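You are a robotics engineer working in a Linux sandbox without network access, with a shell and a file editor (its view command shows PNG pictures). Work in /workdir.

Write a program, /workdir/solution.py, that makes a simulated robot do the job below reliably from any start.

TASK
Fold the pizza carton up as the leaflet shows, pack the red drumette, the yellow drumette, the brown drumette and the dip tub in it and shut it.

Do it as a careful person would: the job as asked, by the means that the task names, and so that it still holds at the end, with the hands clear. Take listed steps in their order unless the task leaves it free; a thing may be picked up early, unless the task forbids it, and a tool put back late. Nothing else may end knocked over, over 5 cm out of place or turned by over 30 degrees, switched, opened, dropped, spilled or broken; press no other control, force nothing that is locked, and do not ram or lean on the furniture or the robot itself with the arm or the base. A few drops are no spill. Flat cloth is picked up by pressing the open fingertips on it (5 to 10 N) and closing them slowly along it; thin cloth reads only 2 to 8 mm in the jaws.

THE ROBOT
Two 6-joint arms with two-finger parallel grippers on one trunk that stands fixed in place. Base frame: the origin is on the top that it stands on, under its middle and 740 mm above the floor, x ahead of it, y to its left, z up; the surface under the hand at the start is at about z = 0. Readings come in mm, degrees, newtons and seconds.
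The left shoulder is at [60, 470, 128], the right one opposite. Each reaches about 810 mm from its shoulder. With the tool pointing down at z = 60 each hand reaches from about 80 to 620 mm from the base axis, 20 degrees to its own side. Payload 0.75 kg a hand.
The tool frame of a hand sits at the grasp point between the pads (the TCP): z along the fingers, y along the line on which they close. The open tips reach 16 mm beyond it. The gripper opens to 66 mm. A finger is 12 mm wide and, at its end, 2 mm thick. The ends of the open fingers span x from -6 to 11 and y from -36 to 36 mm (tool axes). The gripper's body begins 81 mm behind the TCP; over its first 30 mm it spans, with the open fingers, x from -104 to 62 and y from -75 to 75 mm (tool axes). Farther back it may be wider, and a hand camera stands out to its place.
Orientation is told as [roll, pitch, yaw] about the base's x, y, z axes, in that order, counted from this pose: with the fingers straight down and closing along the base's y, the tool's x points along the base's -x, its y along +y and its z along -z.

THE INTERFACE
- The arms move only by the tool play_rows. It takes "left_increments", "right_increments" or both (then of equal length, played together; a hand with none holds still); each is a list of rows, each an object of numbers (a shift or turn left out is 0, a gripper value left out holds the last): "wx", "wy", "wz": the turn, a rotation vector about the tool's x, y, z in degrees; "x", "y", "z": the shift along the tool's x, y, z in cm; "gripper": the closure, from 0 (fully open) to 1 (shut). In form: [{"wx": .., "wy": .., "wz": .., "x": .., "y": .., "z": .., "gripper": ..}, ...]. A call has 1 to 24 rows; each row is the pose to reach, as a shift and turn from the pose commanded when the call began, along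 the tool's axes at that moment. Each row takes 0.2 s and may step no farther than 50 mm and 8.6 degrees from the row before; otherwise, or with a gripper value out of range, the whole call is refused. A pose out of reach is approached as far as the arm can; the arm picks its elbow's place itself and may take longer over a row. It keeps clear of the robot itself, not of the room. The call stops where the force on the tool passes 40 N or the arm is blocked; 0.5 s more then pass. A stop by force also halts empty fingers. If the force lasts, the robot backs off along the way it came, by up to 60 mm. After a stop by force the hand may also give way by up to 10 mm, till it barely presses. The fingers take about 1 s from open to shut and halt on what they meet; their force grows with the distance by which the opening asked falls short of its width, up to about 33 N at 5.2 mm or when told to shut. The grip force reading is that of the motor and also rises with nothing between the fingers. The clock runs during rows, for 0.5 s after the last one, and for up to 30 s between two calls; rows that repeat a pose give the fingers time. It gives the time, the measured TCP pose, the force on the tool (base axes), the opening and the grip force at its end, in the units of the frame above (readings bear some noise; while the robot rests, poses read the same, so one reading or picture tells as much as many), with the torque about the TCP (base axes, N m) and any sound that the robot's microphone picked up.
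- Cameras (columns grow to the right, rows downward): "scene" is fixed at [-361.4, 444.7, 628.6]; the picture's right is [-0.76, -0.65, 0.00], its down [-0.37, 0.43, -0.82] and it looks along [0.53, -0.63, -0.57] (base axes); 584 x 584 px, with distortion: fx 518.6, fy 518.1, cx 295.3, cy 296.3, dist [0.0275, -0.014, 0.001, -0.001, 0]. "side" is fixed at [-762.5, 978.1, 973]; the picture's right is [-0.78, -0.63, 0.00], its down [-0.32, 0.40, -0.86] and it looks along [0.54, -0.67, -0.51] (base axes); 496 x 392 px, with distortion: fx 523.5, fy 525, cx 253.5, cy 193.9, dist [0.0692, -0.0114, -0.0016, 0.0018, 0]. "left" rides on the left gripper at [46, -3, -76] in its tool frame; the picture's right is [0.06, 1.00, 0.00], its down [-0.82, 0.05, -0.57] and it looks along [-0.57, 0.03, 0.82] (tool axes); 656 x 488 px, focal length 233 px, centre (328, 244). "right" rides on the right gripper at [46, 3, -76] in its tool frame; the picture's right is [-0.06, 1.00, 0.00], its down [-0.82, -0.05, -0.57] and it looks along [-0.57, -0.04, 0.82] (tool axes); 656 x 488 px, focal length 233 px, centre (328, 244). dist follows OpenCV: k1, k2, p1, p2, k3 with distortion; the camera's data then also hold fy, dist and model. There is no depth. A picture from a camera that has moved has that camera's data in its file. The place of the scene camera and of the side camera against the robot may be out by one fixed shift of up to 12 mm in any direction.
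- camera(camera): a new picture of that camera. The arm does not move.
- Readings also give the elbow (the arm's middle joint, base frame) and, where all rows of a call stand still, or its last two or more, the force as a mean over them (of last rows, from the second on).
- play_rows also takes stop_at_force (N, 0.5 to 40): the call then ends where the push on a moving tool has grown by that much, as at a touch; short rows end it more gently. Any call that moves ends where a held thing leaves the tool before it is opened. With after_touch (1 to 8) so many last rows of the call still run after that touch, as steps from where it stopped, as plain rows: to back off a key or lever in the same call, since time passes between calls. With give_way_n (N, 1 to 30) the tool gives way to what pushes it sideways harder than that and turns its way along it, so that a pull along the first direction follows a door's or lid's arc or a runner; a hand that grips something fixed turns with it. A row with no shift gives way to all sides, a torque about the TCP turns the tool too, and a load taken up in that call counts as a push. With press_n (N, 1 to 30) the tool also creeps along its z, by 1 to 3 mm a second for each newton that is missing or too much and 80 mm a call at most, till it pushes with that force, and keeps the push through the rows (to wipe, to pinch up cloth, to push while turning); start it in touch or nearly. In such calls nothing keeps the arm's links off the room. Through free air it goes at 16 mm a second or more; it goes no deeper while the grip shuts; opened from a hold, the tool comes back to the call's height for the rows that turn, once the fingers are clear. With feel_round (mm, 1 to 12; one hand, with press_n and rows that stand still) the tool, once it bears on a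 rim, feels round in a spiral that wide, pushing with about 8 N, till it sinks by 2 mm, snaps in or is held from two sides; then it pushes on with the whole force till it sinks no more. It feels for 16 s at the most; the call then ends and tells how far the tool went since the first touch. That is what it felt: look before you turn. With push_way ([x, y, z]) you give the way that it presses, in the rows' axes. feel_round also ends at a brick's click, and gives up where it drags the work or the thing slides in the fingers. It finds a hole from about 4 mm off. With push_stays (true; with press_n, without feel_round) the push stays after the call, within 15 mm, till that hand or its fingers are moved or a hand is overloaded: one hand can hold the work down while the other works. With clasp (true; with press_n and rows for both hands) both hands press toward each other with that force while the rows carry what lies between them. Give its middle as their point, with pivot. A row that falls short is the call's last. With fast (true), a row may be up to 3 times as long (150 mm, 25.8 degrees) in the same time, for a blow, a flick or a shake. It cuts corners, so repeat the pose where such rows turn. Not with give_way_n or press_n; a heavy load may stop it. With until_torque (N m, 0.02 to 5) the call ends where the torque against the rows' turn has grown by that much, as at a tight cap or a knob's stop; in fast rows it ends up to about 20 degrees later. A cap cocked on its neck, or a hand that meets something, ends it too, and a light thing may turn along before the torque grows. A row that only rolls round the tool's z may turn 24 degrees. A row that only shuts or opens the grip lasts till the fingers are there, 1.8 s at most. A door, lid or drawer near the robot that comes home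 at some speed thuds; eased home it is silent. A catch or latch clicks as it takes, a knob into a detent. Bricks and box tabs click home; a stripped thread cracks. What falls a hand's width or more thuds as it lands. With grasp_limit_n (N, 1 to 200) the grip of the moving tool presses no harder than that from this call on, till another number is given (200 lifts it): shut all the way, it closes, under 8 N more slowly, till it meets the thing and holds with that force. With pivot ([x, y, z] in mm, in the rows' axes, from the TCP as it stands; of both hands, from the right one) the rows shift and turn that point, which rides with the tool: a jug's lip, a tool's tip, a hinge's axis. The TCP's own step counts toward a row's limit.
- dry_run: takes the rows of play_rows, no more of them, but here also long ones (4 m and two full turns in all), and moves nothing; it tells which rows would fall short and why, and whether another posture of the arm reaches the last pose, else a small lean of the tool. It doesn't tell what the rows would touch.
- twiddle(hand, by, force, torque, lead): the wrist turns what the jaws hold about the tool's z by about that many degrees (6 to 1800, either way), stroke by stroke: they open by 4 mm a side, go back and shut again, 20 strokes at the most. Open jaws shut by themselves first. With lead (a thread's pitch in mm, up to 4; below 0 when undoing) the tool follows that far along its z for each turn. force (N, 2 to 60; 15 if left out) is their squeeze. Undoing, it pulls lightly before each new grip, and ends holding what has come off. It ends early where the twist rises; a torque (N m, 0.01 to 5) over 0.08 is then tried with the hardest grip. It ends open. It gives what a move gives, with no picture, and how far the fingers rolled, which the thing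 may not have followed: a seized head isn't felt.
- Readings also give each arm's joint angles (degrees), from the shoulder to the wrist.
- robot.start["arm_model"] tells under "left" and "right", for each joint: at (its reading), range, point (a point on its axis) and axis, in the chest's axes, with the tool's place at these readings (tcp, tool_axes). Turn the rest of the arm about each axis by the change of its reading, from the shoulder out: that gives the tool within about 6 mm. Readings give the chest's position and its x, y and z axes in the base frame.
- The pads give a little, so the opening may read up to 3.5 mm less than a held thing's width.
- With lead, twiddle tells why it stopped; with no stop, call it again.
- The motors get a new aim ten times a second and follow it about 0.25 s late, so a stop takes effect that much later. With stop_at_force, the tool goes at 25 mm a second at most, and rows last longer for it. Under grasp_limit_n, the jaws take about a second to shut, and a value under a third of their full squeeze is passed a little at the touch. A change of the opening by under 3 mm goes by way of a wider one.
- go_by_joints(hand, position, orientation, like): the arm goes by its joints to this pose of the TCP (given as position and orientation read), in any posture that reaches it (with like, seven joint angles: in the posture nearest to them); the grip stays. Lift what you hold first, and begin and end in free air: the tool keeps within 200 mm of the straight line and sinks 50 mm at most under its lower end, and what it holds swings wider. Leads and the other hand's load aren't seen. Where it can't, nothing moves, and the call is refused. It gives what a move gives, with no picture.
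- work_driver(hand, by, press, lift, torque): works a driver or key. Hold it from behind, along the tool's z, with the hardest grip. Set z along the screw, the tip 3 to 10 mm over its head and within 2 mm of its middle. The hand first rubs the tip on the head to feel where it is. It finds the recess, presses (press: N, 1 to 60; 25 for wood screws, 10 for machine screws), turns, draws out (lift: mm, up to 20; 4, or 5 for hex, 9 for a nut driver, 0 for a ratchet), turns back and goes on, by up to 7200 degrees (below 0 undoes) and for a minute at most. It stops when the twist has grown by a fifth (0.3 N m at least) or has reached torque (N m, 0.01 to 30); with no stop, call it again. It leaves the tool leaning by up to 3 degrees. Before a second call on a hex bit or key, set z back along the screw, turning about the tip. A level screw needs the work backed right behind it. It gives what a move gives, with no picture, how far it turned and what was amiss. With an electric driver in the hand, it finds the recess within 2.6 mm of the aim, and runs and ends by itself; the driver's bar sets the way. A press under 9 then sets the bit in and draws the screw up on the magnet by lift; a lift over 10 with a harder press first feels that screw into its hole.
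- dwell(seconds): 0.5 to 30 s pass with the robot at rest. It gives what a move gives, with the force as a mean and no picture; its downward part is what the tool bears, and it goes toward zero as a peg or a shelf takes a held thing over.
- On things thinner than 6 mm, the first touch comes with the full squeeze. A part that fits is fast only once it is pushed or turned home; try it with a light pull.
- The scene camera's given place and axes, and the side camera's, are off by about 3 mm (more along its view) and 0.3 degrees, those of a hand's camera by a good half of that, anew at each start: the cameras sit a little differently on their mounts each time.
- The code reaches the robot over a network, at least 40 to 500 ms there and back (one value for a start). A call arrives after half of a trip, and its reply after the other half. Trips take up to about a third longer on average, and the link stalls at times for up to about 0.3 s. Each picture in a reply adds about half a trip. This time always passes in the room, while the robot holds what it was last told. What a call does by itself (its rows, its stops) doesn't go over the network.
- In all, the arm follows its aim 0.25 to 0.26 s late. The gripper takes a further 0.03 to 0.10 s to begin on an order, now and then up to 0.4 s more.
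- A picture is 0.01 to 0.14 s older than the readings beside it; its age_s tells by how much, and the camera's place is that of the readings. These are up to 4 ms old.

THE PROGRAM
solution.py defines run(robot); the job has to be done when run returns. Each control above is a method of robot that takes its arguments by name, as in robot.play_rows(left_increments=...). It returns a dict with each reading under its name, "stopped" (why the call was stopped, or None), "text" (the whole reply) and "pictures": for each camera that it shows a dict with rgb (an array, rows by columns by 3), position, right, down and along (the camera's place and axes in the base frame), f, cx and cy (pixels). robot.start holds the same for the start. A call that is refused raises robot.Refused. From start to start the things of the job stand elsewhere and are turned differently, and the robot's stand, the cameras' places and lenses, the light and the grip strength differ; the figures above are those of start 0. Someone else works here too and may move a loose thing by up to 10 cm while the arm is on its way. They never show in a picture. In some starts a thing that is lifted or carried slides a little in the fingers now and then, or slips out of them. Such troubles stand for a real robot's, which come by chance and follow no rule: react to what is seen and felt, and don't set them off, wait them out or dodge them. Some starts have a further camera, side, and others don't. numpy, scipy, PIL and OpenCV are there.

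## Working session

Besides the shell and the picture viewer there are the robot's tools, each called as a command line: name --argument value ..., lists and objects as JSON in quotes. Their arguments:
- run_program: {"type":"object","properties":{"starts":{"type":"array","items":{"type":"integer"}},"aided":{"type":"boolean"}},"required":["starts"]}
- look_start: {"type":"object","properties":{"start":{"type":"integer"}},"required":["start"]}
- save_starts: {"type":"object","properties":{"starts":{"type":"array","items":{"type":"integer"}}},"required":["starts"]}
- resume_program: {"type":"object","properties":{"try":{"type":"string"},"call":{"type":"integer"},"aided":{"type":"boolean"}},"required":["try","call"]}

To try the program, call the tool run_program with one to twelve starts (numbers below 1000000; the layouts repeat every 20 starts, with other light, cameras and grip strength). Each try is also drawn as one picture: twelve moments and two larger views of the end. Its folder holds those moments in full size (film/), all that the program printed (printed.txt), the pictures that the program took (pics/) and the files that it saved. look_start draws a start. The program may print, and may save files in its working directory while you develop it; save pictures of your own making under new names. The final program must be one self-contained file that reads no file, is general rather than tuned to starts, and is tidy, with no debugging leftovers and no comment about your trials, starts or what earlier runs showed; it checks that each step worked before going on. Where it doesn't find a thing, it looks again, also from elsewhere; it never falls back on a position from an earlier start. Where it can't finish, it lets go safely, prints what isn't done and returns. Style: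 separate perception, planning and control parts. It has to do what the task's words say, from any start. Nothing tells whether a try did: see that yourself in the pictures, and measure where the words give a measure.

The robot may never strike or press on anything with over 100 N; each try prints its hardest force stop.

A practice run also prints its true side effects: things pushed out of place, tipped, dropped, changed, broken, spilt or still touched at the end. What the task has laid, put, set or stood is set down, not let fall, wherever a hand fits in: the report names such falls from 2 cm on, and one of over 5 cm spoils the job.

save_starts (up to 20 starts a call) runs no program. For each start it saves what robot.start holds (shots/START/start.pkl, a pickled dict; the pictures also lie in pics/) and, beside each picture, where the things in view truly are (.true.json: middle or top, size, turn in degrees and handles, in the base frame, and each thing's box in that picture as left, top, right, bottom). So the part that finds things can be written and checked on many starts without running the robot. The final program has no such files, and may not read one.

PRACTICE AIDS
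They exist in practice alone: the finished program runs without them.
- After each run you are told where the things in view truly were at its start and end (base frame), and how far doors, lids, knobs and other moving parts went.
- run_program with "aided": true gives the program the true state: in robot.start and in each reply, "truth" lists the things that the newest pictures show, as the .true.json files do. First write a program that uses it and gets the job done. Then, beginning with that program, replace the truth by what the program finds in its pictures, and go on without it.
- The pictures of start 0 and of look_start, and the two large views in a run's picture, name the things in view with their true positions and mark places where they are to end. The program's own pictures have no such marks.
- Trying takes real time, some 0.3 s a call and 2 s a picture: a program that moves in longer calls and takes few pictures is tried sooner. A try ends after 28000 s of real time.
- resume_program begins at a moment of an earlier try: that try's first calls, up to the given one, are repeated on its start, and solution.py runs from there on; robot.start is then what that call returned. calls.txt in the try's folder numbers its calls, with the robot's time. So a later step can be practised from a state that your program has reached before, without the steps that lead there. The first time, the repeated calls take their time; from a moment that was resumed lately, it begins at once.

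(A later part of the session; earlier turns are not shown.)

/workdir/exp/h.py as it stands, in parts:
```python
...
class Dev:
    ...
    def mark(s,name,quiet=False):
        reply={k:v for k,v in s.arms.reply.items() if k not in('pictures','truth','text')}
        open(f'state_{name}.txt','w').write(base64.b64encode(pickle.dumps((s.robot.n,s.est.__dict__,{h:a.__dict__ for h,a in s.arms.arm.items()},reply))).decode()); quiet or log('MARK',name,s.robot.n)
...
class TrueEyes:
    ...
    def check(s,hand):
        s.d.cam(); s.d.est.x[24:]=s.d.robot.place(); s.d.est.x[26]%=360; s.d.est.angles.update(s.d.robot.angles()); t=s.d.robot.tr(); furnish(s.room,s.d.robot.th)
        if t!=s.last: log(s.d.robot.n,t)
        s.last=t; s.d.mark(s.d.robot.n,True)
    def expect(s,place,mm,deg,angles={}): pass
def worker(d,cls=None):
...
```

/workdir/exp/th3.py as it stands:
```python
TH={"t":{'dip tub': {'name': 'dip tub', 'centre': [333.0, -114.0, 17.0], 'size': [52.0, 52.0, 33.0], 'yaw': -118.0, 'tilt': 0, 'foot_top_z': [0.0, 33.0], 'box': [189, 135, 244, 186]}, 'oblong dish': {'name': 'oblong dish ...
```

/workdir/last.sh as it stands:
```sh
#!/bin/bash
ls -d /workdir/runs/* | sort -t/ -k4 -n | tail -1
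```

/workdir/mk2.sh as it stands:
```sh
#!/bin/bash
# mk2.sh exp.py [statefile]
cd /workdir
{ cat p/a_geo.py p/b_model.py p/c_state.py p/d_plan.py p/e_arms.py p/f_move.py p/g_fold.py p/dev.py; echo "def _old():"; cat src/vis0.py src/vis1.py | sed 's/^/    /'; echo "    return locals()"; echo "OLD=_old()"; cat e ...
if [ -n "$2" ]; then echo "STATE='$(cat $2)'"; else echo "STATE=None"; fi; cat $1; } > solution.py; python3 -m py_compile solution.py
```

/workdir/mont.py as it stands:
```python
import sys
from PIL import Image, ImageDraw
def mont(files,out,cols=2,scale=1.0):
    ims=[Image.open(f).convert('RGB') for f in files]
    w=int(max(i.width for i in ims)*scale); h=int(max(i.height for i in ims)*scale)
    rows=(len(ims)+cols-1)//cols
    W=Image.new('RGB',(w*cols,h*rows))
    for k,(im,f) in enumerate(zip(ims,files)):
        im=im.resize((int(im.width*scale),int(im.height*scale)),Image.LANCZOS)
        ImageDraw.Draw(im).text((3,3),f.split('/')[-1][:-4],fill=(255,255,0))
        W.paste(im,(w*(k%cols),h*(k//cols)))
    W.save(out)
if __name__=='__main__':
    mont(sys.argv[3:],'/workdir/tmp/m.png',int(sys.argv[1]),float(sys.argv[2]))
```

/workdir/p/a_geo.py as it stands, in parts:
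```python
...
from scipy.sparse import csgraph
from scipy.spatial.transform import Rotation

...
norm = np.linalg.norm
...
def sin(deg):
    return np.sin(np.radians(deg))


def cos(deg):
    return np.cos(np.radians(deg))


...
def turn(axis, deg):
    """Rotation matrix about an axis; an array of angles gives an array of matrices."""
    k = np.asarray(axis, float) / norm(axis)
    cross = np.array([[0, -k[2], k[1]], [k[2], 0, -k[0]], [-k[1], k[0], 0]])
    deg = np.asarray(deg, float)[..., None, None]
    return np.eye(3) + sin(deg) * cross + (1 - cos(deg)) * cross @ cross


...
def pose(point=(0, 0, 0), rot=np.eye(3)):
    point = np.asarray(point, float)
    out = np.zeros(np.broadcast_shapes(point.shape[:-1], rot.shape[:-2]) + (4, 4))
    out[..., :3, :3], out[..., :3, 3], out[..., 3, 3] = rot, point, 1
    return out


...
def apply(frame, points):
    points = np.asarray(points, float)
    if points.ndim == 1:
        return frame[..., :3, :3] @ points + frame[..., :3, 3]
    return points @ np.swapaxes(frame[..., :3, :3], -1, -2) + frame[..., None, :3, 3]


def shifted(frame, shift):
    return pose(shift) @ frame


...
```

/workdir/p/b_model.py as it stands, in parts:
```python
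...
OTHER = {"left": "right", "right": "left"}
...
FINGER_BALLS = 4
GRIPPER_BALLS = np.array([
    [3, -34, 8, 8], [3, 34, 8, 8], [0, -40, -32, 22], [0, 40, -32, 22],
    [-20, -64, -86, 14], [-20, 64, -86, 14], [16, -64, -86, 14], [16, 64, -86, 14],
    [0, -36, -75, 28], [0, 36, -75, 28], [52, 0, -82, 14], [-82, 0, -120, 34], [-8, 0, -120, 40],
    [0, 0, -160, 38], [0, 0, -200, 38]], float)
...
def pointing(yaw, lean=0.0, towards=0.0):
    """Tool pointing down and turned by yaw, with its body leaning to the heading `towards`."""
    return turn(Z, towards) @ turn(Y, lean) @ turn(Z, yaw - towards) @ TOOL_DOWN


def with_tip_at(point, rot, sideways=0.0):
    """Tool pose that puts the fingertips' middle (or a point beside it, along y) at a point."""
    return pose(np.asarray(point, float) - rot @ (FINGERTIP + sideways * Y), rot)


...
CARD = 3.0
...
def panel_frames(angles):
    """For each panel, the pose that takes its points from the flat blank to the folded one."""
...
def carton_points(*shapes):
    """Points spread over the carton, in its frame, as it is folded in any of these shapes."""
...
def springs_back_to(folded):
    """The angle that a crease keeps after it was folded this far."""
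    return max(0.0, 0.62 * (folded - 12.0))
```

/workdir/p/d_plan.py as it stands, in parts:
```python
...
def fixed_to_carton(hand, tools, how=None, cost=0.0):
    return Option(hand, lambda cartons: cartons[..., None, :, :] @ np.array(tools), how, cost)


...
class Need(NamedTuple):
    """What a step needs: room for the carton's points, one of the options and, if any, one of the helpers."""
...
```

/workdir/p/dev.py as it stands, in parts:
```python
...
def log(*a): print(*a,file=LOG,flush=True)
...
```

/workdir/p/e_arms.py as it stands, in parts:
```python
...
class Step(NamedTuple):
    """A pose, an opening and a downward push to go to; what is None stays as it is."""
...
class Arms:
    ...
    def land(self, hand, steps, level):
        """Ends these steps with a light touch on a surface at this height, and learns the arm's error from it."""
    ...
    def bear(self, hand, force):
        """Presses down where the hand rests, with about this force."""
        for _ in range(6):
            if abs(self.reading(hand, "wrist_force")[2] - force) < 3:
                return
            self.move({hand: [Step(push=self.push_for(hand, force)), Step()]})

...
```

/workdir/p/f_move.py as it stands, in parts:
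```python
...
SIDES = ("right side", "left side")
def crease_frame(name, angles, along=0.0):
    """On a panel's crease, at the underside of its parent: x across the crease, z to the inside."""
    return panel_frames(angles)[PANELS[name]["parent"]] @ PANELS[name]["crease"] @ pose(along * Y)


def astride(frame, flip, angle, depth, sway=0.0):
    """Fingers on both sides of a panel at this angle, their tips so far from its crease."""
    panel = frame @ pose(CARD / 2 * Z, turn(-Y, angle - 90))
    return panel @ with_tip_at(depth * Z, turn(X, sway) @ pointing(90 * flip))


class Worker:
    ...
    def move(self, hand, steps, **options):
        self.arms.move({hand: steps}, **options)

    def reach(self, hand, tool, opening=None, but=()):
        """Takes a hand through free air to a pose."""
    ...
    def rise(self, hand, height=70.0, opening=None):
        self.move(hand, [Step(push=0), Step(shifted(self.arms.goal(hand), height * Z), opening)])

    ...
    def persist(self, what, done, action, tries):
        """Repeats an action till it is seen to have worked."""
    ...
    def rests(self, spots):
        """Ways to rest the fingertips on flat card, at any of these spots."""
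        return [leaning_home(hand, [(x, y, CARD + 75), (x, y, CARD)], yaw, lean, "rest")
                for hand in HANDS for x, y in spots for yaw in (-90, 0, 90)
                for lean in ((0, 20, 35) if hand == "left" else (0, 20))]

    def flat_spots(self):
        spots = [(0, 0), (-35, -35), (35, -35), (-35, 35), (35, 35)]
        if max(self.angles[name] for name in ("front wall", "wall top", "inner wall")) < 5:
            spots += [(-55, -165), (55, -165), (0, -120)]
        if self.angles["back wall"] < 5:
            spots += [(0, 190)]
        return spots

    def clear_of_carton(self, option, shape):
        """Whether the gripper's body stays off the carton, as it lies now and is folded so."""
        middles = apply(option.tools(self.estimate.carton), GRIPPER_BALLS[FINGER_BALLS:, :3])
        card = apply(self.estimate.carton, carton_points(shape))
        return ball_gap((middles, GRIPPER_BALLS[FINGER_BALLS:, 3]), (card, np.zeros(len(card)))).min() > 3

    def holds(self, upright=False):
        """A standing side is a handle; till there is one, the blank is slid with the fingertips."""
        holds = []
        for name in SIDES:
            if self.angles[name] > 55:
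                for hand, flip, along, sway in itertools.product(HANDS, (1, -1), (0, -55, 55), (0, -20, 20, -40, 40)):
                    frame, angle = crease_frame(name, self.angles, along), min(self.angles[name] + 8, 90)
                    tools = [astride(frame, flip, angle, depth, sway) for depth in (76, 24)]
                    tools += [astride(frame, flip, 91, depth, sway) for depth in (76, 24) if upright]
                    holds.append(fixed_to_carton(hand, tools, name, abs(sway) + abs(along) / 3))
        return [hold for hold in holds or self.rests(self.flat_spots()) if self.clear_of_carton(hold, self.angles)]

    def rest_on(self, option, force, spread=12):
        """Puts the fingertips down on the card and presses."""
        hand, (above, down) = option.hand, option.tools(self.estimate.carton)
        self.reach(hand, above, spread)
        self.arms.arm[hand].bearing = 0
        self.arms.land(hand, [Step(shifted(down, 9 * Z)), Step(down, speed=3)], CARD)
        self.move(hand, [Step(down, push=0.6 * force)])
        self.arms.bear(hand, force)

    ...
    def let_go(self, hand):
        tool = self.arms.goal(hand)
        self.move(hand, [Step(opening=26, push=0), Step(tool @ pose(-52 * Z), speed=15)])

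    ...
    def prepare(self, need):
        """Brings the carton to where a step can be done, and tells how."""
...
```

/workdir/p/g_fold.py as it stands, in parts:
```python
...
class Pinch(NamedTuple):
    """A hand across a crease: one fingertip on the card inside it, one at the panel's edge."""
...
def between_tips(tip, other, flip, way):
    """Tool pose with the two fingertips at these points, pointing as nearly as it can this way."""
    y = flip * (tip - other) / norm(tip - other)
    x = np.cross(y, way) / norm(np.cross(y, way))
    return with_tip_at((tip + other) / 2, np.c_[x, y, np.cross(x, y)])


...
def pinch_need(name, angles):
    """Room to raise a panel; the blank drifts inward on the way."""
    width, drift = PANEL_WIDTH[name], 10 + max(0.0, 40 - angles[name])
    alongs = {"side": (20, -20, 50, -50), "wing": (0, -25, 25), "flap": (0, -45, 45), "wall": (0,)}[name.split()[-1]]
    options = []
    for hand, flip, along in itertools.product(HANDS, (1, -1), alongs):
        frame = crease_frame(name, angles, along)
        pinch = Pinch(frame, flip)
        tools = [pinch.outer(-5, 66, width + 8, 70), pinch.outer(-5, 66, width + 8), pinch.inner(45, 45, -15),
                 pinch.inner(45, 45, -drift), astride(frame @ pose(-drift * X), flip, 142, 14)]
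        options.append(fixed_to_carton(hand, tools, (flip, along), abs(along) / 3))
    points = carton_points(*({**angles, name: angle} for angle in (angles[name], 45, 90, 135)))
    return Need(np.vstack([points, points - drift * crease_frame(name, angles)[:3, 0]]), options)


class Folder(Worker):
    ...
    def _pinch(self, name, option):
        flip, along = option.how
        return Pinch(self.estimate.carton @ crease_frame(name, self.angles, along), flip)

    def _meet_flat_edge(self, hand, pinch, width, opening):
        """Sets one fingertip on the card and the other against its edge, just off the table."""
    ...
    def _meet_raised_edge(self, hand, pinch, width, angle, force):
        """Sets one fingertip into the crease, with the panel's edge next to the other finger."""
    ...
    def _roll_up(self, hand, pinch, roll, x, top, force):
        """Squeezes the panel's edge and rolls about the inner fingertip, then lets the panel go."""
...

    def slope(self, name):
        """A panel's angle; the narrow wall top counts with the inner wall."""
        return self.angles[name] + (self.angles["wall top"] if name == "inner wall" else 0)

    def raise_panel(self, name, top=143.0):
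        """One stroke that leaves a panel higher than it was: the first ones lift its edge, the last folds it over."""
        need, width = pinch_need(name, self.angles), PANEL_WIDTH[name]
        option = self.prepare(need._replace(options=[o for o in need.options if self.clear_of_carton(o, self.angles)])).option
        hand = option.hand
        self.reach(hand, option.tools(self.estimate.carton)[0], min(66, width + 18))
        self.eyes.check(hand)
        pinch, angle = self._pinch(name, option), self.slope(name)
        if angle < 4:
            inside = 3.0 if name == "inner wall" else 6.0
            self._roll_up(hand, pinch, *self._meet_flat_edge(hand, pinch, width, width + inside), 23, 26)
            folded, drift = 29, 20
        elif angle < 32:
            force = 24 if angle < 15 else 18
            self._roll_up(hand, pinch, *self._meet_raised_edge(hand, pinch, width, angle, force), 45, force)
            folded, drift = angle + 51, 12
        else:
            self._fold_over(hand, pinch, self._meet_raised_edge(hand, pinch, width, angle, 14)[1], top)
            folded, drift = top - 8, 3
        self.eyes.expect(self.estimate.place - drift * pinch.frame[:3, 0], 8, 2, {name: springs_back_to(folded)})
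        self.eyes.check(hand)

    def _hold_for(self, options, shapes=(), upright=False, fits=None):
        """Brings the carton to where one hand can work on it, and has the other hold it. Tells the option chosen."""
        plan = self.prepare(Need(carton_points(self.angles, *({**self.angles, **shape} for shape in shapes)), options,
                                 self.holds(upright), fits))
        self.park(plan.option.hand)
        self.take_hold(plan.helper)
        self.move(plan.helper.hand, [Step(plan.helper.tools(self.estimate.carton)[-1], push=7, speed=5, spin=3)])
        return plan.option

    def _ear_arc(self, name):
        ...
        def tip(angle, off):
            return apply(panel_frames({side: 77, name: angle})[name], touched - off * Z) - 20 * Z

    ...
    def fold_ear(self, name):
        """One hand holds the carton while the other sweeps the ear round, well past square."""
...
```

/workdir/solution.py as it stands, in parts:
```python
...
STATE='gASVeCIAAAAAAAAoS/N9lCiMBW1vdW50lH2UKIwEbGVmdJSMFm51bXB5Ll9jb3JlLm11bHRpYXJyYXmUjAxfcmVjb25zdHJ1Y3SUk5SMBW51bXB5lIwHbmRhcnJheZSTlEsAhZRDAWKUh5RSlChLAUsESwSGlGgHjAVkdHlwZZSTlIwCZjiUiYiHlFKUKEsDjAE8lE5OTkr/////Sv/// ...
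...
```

resume_program --try "065_start3" --call 243 --aided true

```text
start 3: the program ran to its end; ended at 567 s after 17 calls; force stops 0; side effects: none; picture: runs/066_start3/film.png
truly, at the start (base frame, mm): pizza carton middle [135.0, -239.0, 2.0], turned 179.0 degrees; red drumette middle [171.0, 93.0, 18.0], turned 101.0 degrees; pizza carton inside top [135.0, -241.0, 3.0], turned 179.0 degrees; yellow drumette middle [231.0, 108.0, 19.0], turned -77.0 degrees; brown drumette middle [290.0, 124.0, 18.0], turned 109.0 degrees; dip tub middle [333.0, -114.0, 17.0], turned -118.0 degrees; oblong dish middle [231.0, 108.0, 6.0], turned 105.0 degrees; pizza carton left front ear middle [252.0, -128.0, 2.0], turned to -0.0 degrees (shut 90.0, open 0.0); pizza carton inner wall middle [137.0, -74.0, 2.0], turned to 0.0 degrees (shut 90.0, open 0.0); pizza carton wall top middle [136.0, -101.0, 2.0], turned to -0.0 degrees (shut 90.0, open 0.0); pizza carton front wall middle [136.0, -129.0, 2.0], turned to -0.0 degrees (shut 90.0, open 0.0); pizza carton left side middle [251.0, -240.0, 2.0], turned to 0.0 degrees (shut 90.0, open 0.0); leaflet middle [551.0, -169.0, 133.0], turned -110.0 degrees; pizza carton left back ear middle [249.0, -351.0, 2.0], turned to 0.0 degrees (shut 90.0, open 0.0); pizza carton right front ear middle [21.0, -126.0, 2.0], turned to -0.0 degrees (shut 90.0, open 0.0); pizza carton back wall middle [134.0, -350.0, 2.0], turned to -0.0 degrees (shut 90.0, open 0.0)
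truly, at the end (base frame, mm): pizza carton middle [118.0, -111.0, 2.0], turned 52.0 degrees; red drumette middle [171.0, 93.0, 18.0], turned 101.0 degrees; pizza carton inside top [117.0, -110.0, 3.0], turned 52.0 degrees; yellow drumette middle [231.0, 108.0, 19.0], turned -77.0 degrees; brown drumette middle [290.0, 124.0, 18.0], turned 109.0 degrees; dip tub middle [410.0, -199.0, 17.0], turned -18.0 degrees; pizza carton wall top middle [184.0, -162.0, 50.0], turned to 89.7 degrees (shut 90.0, open 0.0); pizza carton inner wall middle [181.0, -160.0, 26.0], turned to 89.4 degrees (shut 90.0, open 0.0); pizza carton front wall middle [187.0, -164.0, 26.0], turned to 89.4 degrees (shut 90.0, open 0.0); pizza carton left front ear middle [146.0, -211.0, 26.0], turned to 89.6 degrees (shut 90.0, open 0.0); pizza carton right side middle [175.0, -38.0, 26.0], turned to 89.2 degrees (shut 90.0, open 0.0); pizza carton left side middle [62.0, -183.0, 26.0], turned to 89.2 degrees (shut 90.0, open 0.0); pizza carton right back ear middle [88.0, 30.0, 26.0], turned to -0.3 degrees (shut 90.0, open 0.0); pizza carton back wall middle [31.0, -43.0, 2.0], turned to -0.1 degrees (shut 90.0, open 0.0); pizza carton left back ear middle [-25.0, -115.0, 26.0], turned to -0.3 degrees (shut 90.0, open 0.0); oblong dish middle [231.0, 108.0, 6.0], turned 105.0 degrees
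truly, parts that move: pizza carton left front ear turns from 90 (shut) to 0 (open) degrees: -0 at the start, -0 to 102.5 on the way, 89.6 at the end; pizza carton inner wall turns from 90 (shut) to 0 (open) degrees: 0 at the start, 0 to 110.2 on the way, 89.4 at the end; pizza carton wall top turns from 90 (shut) to 0 (open) degrees: -0 at the start, -0 to 97.4 on the way, 89.7 at the end; pizza carton front wall turns from 90 (shut) to 0 (open) degrees: -0 at the start, -0 to 90.6 on the way, 89.4 at the end; pizza carton left side turns from 90 (shut) to 0 (open) degrees: 0 at the start, 0 to 92 on the way, 89.2 at the end; pizza carton left back ear turns from 90 (shut) to 0 (open) degrees: 0 at the start, -0.3 to 0 on the way, -0.3 at the end; pizza carton right front ear turns from 90 (shut) to 0 (open) degrees: -0 at the start, -0 to 90.1 on the way, 89.6 at the end; pizza carton back wall turns from 90 (shut) to 0 (open) degrees: -0 at the start, -0.2 to 0.1 on the way, -0.1 at the end
```

```bash
cd /workdir && cat $(./last.sh)/log.txt; ls $(./last.sh)/pics | tail -4
```

```text
244 C[118 -111 2] y52 LS88 RS91 LFE90 FW90 WT76 IW103
{'stopped': 'None', 'text': 'taken', 'time_s': '535.9', 'chest position': '[0.0, -0.0, 128.2]', 'chest axes': '[[1.0, 0.0, 0.0], [0.0, 1.0, 0.0], [0.0, 0.0, 1.0]]', 'taken': '', 'truth': "[{'name': 'pizza carton', 'centre': [118.0, -111.0, 2.0], 'size': [183.0, 173.0,", 'pictures': "{'scene': {'position': array([-473.9, -562.9, 1148.6]), 'right': array([ 0.4436,", 'arm_model': "{'left': {'at': [64.18, 42.82, 0.0, 28.41, 0.02, 109.66, 64.12], 'range': [[-175"}
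  ! 251 {'heard': 'click, click', 'T': 'heard: click, click'}
251 a R[28 -83 52] e[-2 -0 1] F[-0 1 19] o0.0 g23 | C[118 -111 2] y52 LS89 RS89 LFE90 FW90 WT81 IW98
254 b R[28 -83 52] e[-2 -0 1] F[-1 -1 14] o0.0 g22 | C[118 -111 2] y52 LS89 RS89 LFE90 FW90 WT81 IW98
256 b R[28 -83 52] e[-2 -0 1] F[1 2 21] o0.0 g22 | C[118 -111 2] y52 LS89 RS89 LFE90 FW90 WT83 IW96
258 b R[28 -83 51] e[-2 -0 0] F[2 1 29] o0.0 g23 | C[118 -111 2] y52 LS89 RS89 LFE90 FW90 WT89 IW90
260 C[118 -111 2] y52 LS89 RS89 LFE90 FW89 WT90 IW89
MARK pressed 260
299_right.json
299_right.png
311_scene.json
311_scene.png
```

```bash
cd /workdir; python3 mont.py 2 0.9 runs/066*/pics/299_right.png runs/066*/pics/311_scene.png
```

```text
(no output)
```

View /workdir/tmp/m.png

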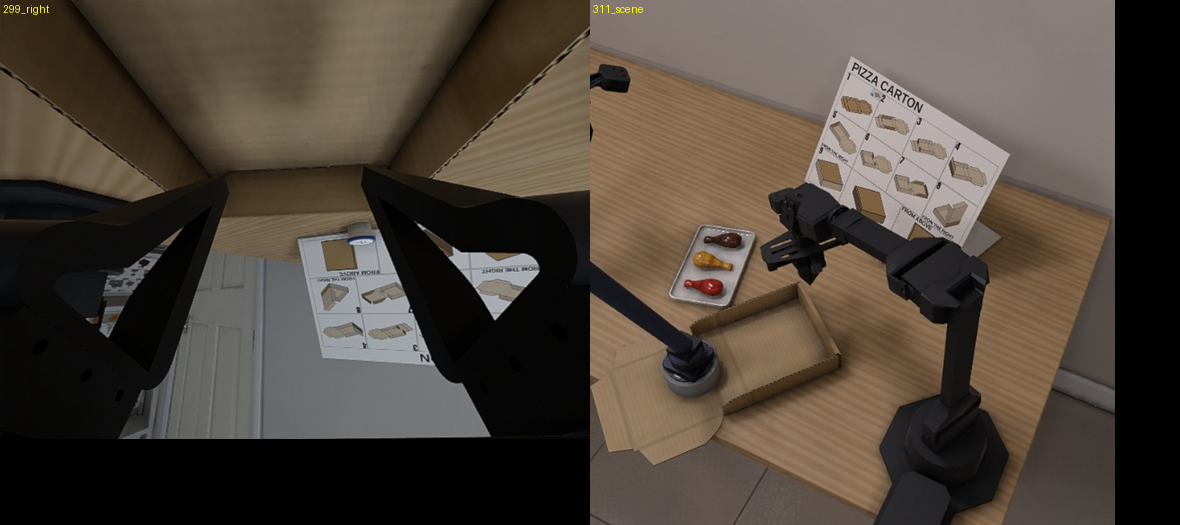

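```bash
cd /workdir
python3 - <<'E'
s=open('p/g_fold.py').read()
# wings
s=s.replace('''    def slope(self, name):''','''    def _press_over(self, hand, pinch, width, angle, top):
        """One fingertip pins the parent panel; the other lays a standing panel nearly flat and lets it come back."""
        pinned, far = np.array([-width - 9, 0, CARD]), width - 9

        def step(angle, off=1.5, **how):
            outer = [far * cos(angle) + off * sin(angle), 0, CARD / 2 + far * sin(angle) - off * cos(angle)]
            return Step(pinch.frame @ between_tips(pinned, np.array(outer), pinch.flip, -Z), norm(pinned - outer), **how)

        self.arms.arm[hand].bearing = pinch.flip
        ready = step(angle, 9, speed=4)
        self.arms.land(hand, [ready._replace(pose=shifted(ready.pose, 9 * Z), speed=15), ready], CARD)
        self.arms.bear(hand, 18)
        arc = [step(between, speed=5) for between in np.linspace(angle + 10, top, 7)]
        self.move(hand, arc + [Step(), Step()], grasp_limit_n=200)
        self.move(hand, arc[::-1][1:] + [ready._replace(push=0), Step(shifted(ready.pose, 60 * Z))])

    def slope(self, name):''')
s=s.replace('''        self.reach(hand, option.tools(self.estimate.carton)[0], min(66, width + 18))
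        self.eyes.check(hand)
        pinch, angle = self._pinch(name, option), self.slope(name)
        if angle < 4:
            inside = 3.0 if name == "inner wall" else 6.0
            self._roll_up(hand, pinch, *self._meet_flat_edge(hand, pinch, width, width + inside), 23, 26)''','''        self.reach(hand, option.tools(self.estimate.carton)[0], 66 if self.angles[name] > 66 else min(66, width + 18))
        self.eyes.check(hand)
        pinch, angle = self._pinch(name, option), self.angles[name]
        if angle > 66:
            self._press_over(hand, pinch, width, angle, top)
            folded, drift = top, 0
        elif angle < 4:
            self._roll_up(hand, pinch, *self._meet_flat_edge(hand, pinch, width, width + 6), 23, 26)''')
s=s.replace("self._meet_raised_edge(hand, pinch, width, angle, 14)[1], top)\n            folded, drift = top - 8, 3","self._meet_raised_edge(hand, pinch, width, angle, 14)[1], 143)\n            folded, drift = 135, 3")
s=s.replace("top=143.0","top=160.0").replace(', "wall": (0,)}','}')
s=s.replace("apply(panel_frames({side: 77, name: angle})","apply(panel_frames({side: max(77, self.angles[side]), name: angle})")
s+='''
    def press_front(self):
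        """Presses on the wall top till the tabs click home."""
        option = self.prepare(Need(carton_points(self.angles), [
            fixed_to_carton(hand, [with_tip_at((x, -83, z), turn(Y, sway) @ pointing(yaw)) for z in (90, 51)], cost=abs(x) + abs(sway))
            for hand in HANDS for x in (0, -30, 30) for yaw in (90, -90) for sway in (0, -20, 20)])).option
        hand = option.hand
        self.reach(hand, option.tools(self.estimate.carton)[0], 0)
        self.eyes.check(hand)
        above, down = option.tools(self.estimate.carton)
        self.arms.arm[hand].bearing = 0
        self.move(hand, [Step(above), Step(shifted(down, 7 * Z)), Step(down, push=8, speed=3), Step()])
        self.arms.bear(hand, 29)
        self.rise(hand, 45)

    def _back_lift(self, flip, along, top):
        """Tool poses, in the carton's frame, with which one finger gets under the flap and swings the lid up by it."""
        pinch, flap = Pinch(crease_frame("back wall", {}, along), flip), self.angles["flap"]

        def under(swing, off=0.0):
            slope, lid = np.clip(0.5 * swing + 50, 52, 100), max(min(swing / 4, 10), swing - 91)
            shape = {"back wall": swing - lid, "lid": lid, "flap": flap + min(swing, 6)}
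            off += 18 * max(0.0, sin(slope - 6 - swing - flap))
            _, y, z = apply(panel_frames(shape)["flap"], [0, 316, -off])
            return pinch.outer(slope - 90, 56, y - 86.5, max(4.0, z))

        ready, rest = shifted(under(0), 24 * Y), springs_back_to(90) + springs_back_to(top - 90)
        return [shifted(ready, 50 * Z), ready, *map(under, np.linspace(0, top, 15)), *map(under, np.linspace(top, rest, 7)[1:]),
                under(rest - 4, 25)]

    def raise_back(self, top=128.0):
        """One hand holds the carton while the other swings the back wall up, and the lid a little farther."""
        options = [fixed_to_carton(hand, np.array(self._back_lift(flip, along, top))[[0, 1, 2, 6, 10, 13, 16]], (flip, along), abs(along) / 3)
                   for hand in HANDS for flip in (1, -1) for along in (0, -50, 50)]
        shapes = [{"back wall": 25}, {"back wall": 55}, {"back wall": 90}, {"back wall": 90, "lid": top - 90}]
        option = self._hold_for(options, shapes)
        hand = option.hand
        self.reach(hand, option.tools(self.estimate.carton)[0], 56)
        self.eyes.check(hand)
        self.move(hand, [Step(tool, speed=16) for tool in self.estimate.carton @ np.array(self._back_lift(*option.how, top))])
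        self.rise(hand, 50)
        self.let_go(OTHER[hand])
        self.eyes.expect(self.estimate.place, 6, 3, {"back wall": springs_back_to(90), "lid": springs_back_to(top - 90)})
        self.eyes.check(hand)
'''
s=s.replace('''        plan = self.prepare(Need(carton_points(self.angles, *({**self.angles, **shape} for shape in shapes)), options,
                                 self.holds(upright), fits))''','''        shapes = [self.angles] + [{**self.angles, **shape} for shape in shapes]
        plan = self.prepare(Need(carton_points(*shapes), options, self.holds(upright, shapes[-1]), fits))''')
open('p/g_fold.py','w').write(s)
s=open('p/f_move.py').read()
a=s.index('    def holds('); b=s.index('    def rest_on')
s=s[:a]+'''    def holds(self, upright=False, later=None):
        """A standing wall is a handle; till there is one, the blank is slid with the fingertips."""
        walls = {name: 0.0 for name in SIDES if self.angles[name] > 55}
        if self.angles["inner wall"] > 80:
            walls["front wall"] = 3.3  # it is folded double
        holds = []
        for (name, inward), flip, along, sway in itertools.product(walls.items(), (1, -1), (0, -55, 55), (0, -20, 20, -40, 40)):
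            frame = crease_frame(name, self.angles, along) @ pose(-inward * X)
            angles = [min(self.angles[name] + 8, 90)] + [91] * upright
            tools = [astride(frame, flip, angle, depth, sway) for angle in angles for depth in (76, 24)]
            holds += [fixed_to_carton(hand, tools, name, abs(sway) + abs(along) / 3) for hand in HANDS]
        return self.clear_of_carton(holds or self.rests(self.flat_spots()), self.angles, later or self.angles)

'''+s[b:]
a=s.index('    def clear_of_carton'); b=s.index('    def holds(')
s=s[:a]+'''    def clear_of_carton(self, options, *shapes):
        """The options with which the gripper's body stays off the carton, as it lies now and is folded so."""
        body, card = GRIPPER_BALLS[FINGER_BALLS:], cKDTree(apply(self.estimate.carton, carton_points(*shapes)))
        return [option for option in options
                if (card.query(apply(option.tools(self.estimate.carton), body[:, :3]))[0] - body[:, 3]).min() > 3]

'''+s[b:]
open('p/f_move.py','w').write(s)
s=open('p/g_fold.py').read()
s=s.replace("options=[o for o in need.options if self.clear_of_carton(o, self.angles)]","options=self.clear_of_carton(need.options, self.angles)")
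open('p/g_fold.py','w').write(s)
s=open('p/a_geo.py').read()
s=s.replace("from scipy.spatial.transform","from scipy.spatial import cKDTree\nfrom scipy.spatial.transform")
open('p/a_geo.py','w').write(s)
E
cat > exp/g8.py <<'E'
def run(robot):
    d=Dev(robot,STATE); w=worker(d); A=w.angles
    for n in ('left back ear','right back ear'): w.persist(n,lambda:A[n]>55,lambda:w.fold_ear(n),2)
    d.mark('bears')
    for n in ('left wing','right wing'): w.persist(n,lambda:A[n]>87,lambda:w.raise_panel(n),7)
    d.mark('wings')
    w.persist('flap',lambda:A['flap']>32,lambda:w.raise_panel('flap'),5)
    d.mark('flap')
    w.raise_back(); d.mark('back')
E
python3 - <<'E'
s=open('exp/h.py').read()
s=s.replace("        if t!=s.last: log(s.d.robot.n,t)\n        s.last=t;","        t=t.replace(' -','_-').split(); ch=[x for x in t if x not in (s.last or [])]\n        if ch: log(s.d.robot.n,*ch)\n        s.last=(s.last or [])[-60:]+ch if 0 else t+[x for x in (s.last or []) if not any(y.rstrip('-0123456789')==x.rstrip('-0123456789') for y in t)];")
open('exp/h.py','w').write(s)
E
./mk2.sh exp/g8.py runs/066*/state_pressed.txt
```

```text
(no output)
```

resume_program --try "066_start3" --call 260 --aided true

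```text
start 3: the program crashed; ended at 827 s after 119 calls; force stops 0; side effects: none; picture: runs/067_start3/film.png
truly, at the start (base frame, mm): pizza carton middle [135.0, -239.0, 2.0], turned 179.0 degrees; red drumette middle [171.0, 93.0, 18.0], turned 101.0 degrees; pizza carton inside top [135.0, -241.0, 3.0], turned 179.0 degrees; yellow drumette middle [231.0, 108.0, 19.0], turned -77.0 degrees; brown drumette middle [290.0, 124.0, 18.0], turned 109.0 degrees; dip tub middle [333.0, -114.0, 17.0], turned -118.0 degrees; oblong dish middle [231.0, 108.0, 6.0], turned 105.0 degrees; pizza carton left front ear middle [252.0, -128.0, 2.0], turned to -0.0 degrees (shut 90.0, open 0.0); pizza carton inner wall middle [137.0, -74.0, 2.0], turned to 0.0 degrees (shut 90.0, open 0.0); pizza carton wall top middle [136.0, -101.0, 2.0], turned to -0.0 degrees (shut 90.0, open 0.0); pizza carton front wall middle [136.0, -129.0, 2.0], turned to -0.0 degrees (shut 90.0, open 0.0); pizza carton left side middle [251.0, -240.0, 2.0], turned to 0.0 degrees (shut 90.0, open 0.0); leaflet middle [551.0, -169.0, 133.0], turned -110.0 degrees; pizza carton left back ear middle [249.0, -351.0, 2.0], turned to 0.0 degrees (shut 90.0, open 0.0); pizza carton right front ear middle [21.0, -126.0, 2.0], turned to -0.0 degrees (shut 90.0, open 0.0); pizza carton back wall middle [134.0, -350.0, 2.0], turned to -0.0 degrees (shut 90.0, open 0.0)
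truly, at the end (base frame, mm): pizza carton middle [247.0, -186.0, 2.0], turned 63.0 degrees; red drumette middle [171.0, 93.0, 18.0], turned 101.0 degrees; pizza carton inside top [245.0, -185.0, 3.0], turned 63.0 degrees; yellow drumette middle [231.0, 108.0, 19.0], turned -77.0 degrees; brown drumette middle [290.0, 124.0, 18.0], turned 109.0 degrees; dip tub middle [410.0, -199.0, 17.0], turned -18.0 degrees; pizza carton left lid wing middle [10.0, -166.0, 20.0], turned to 78.7 degrees (shut 90.0, open 0.0); pizza carton lid middle [55.0, -87.0, 2.0], turned to 0.1 degrees (shut 90.0, open 0.0); pizza carton left back ear middle [135.0, -203.0, 26.0], turned to 72.8 degrees (shut 90.0, open 0.0); pizza carton back wall middle [148.0, -135.0, 2.0], turned to -0.1 degrees (shut 90.0, open 0.0); pizza carton lid flap middle [-35.0, -40.0, 2.0], turned to 0.6 degrees (shut 90.0, open 0.0); pizza carton right back ear middle [197.0, -86.0, 26.0], turned to 75.4 degrees (shut 90.0, open 0.0); pizza carton right lid wing middle [100.0, 8.0, 2.0], turned to 1.4 degrees (shut 90.0, open 0.0); pizza carton left side middle [205.0, -268.0, 26.0], turned to 89.1 degrees (shut 90.0, open 0.0); pizza carton right side middle [289.0, -104.0, 26.0], turned to 89.3 degrees (shut 90.0, open 0.0); pizza carton left front ear middle [292.0, -280.0, 26.0], turned to 89.6 degrees (shut 90.0, open 0.0)
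truly, parts that move: pizza carton left front ear turns from 90 (shut) to 0 (open) degrees: -0 at the start, -0 to 89.6 on the way, 89.6 at the end; pizza carton inner wall turns from 90 (shut) to 0 (open) degrees: 0 at the start, 0 to 103.2 on the way, 89.6 at the end; pizza carton wall top turns from 90 (shut) to 0 (open) degrees: -0 at the start, -0 to 89.6 on the way, 89.5 at the end; pizza carton front wall turns from 90 (shut) to 0 (open) degrees: -0 at the start, -0 to 89.6 on the way, 89.4 at the end; pizza carton left side turns from 90 (shut) to 0 (open) degrees: 0 at the start, 0 to 89.3 on the way, 89.1 at the end; pizza carton left back ear turns from 90 (shut) to 0 (open) degrees: 0 at the start, -0.3 to 73.2 on the way, 72.8 at the end; pizza carton right front ear turns from 90 (shut) to 0 (open) degrees: -0 at the start, -0 to -0 on the way, -0 at the end; pizza carton back wall turns from 90 (shut) to 0 (open) degrees: -0 at the start, -0.3 to 0.1 on the way, -0.1 at the end
Traceback (most recent call last):
  File "solution.py", line 1544, in run
    for n in ('left wing','right wing'): w.persist(n,lambda:A[n]>87,lambda:w.raise_panel(n),7)
                                         ~~~~~~~~~^^^^^^^^^^^^^^^^^^^^^^^^^^^^^^^^^^^^^^^^^^^^
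  File "solution.py", line 858, in persist
    raise Trouble(f"{what} isn't done")
<run_path>.Trouble: left wing isn't done
```

```bash
cd /workdir && cat $(./last.sh)/log.txt
```

```text
261 C[119_-111 2] y52 LS89 RS89 FW89 WT90 IW90
plan [148 -126 62] right (90, 0) [92 0 26] 1.00
269 C[148_-127 y61
plan stay right (90, 0) [91 -0 26] 1.00
277 C[149_-126 y62
281 LBE73
plan [164 -156 62] left (90, 0) [-91 -55 26] 1.00
291 C[164_-157
plan stay left (90, 0) [-92 -55 26] 1.00
298 C[165_-156
302 RBE76
MARK bears 302
plan [224 -231 72] right (1, 25)  1.00
310 C[225_-231 y72 RS90
plan stay right (1, 25)  1.00
323 C[230_-218 y71 LW8
335 C[231_-216 y70 RS89 LW27
347 C[234_-210 y69 LW38
355 C[235_-209 y68 LW68
363 C[240_-199 y66
371 C[245_-189 y63 RBE75
379 C[247_-186 LW79
```

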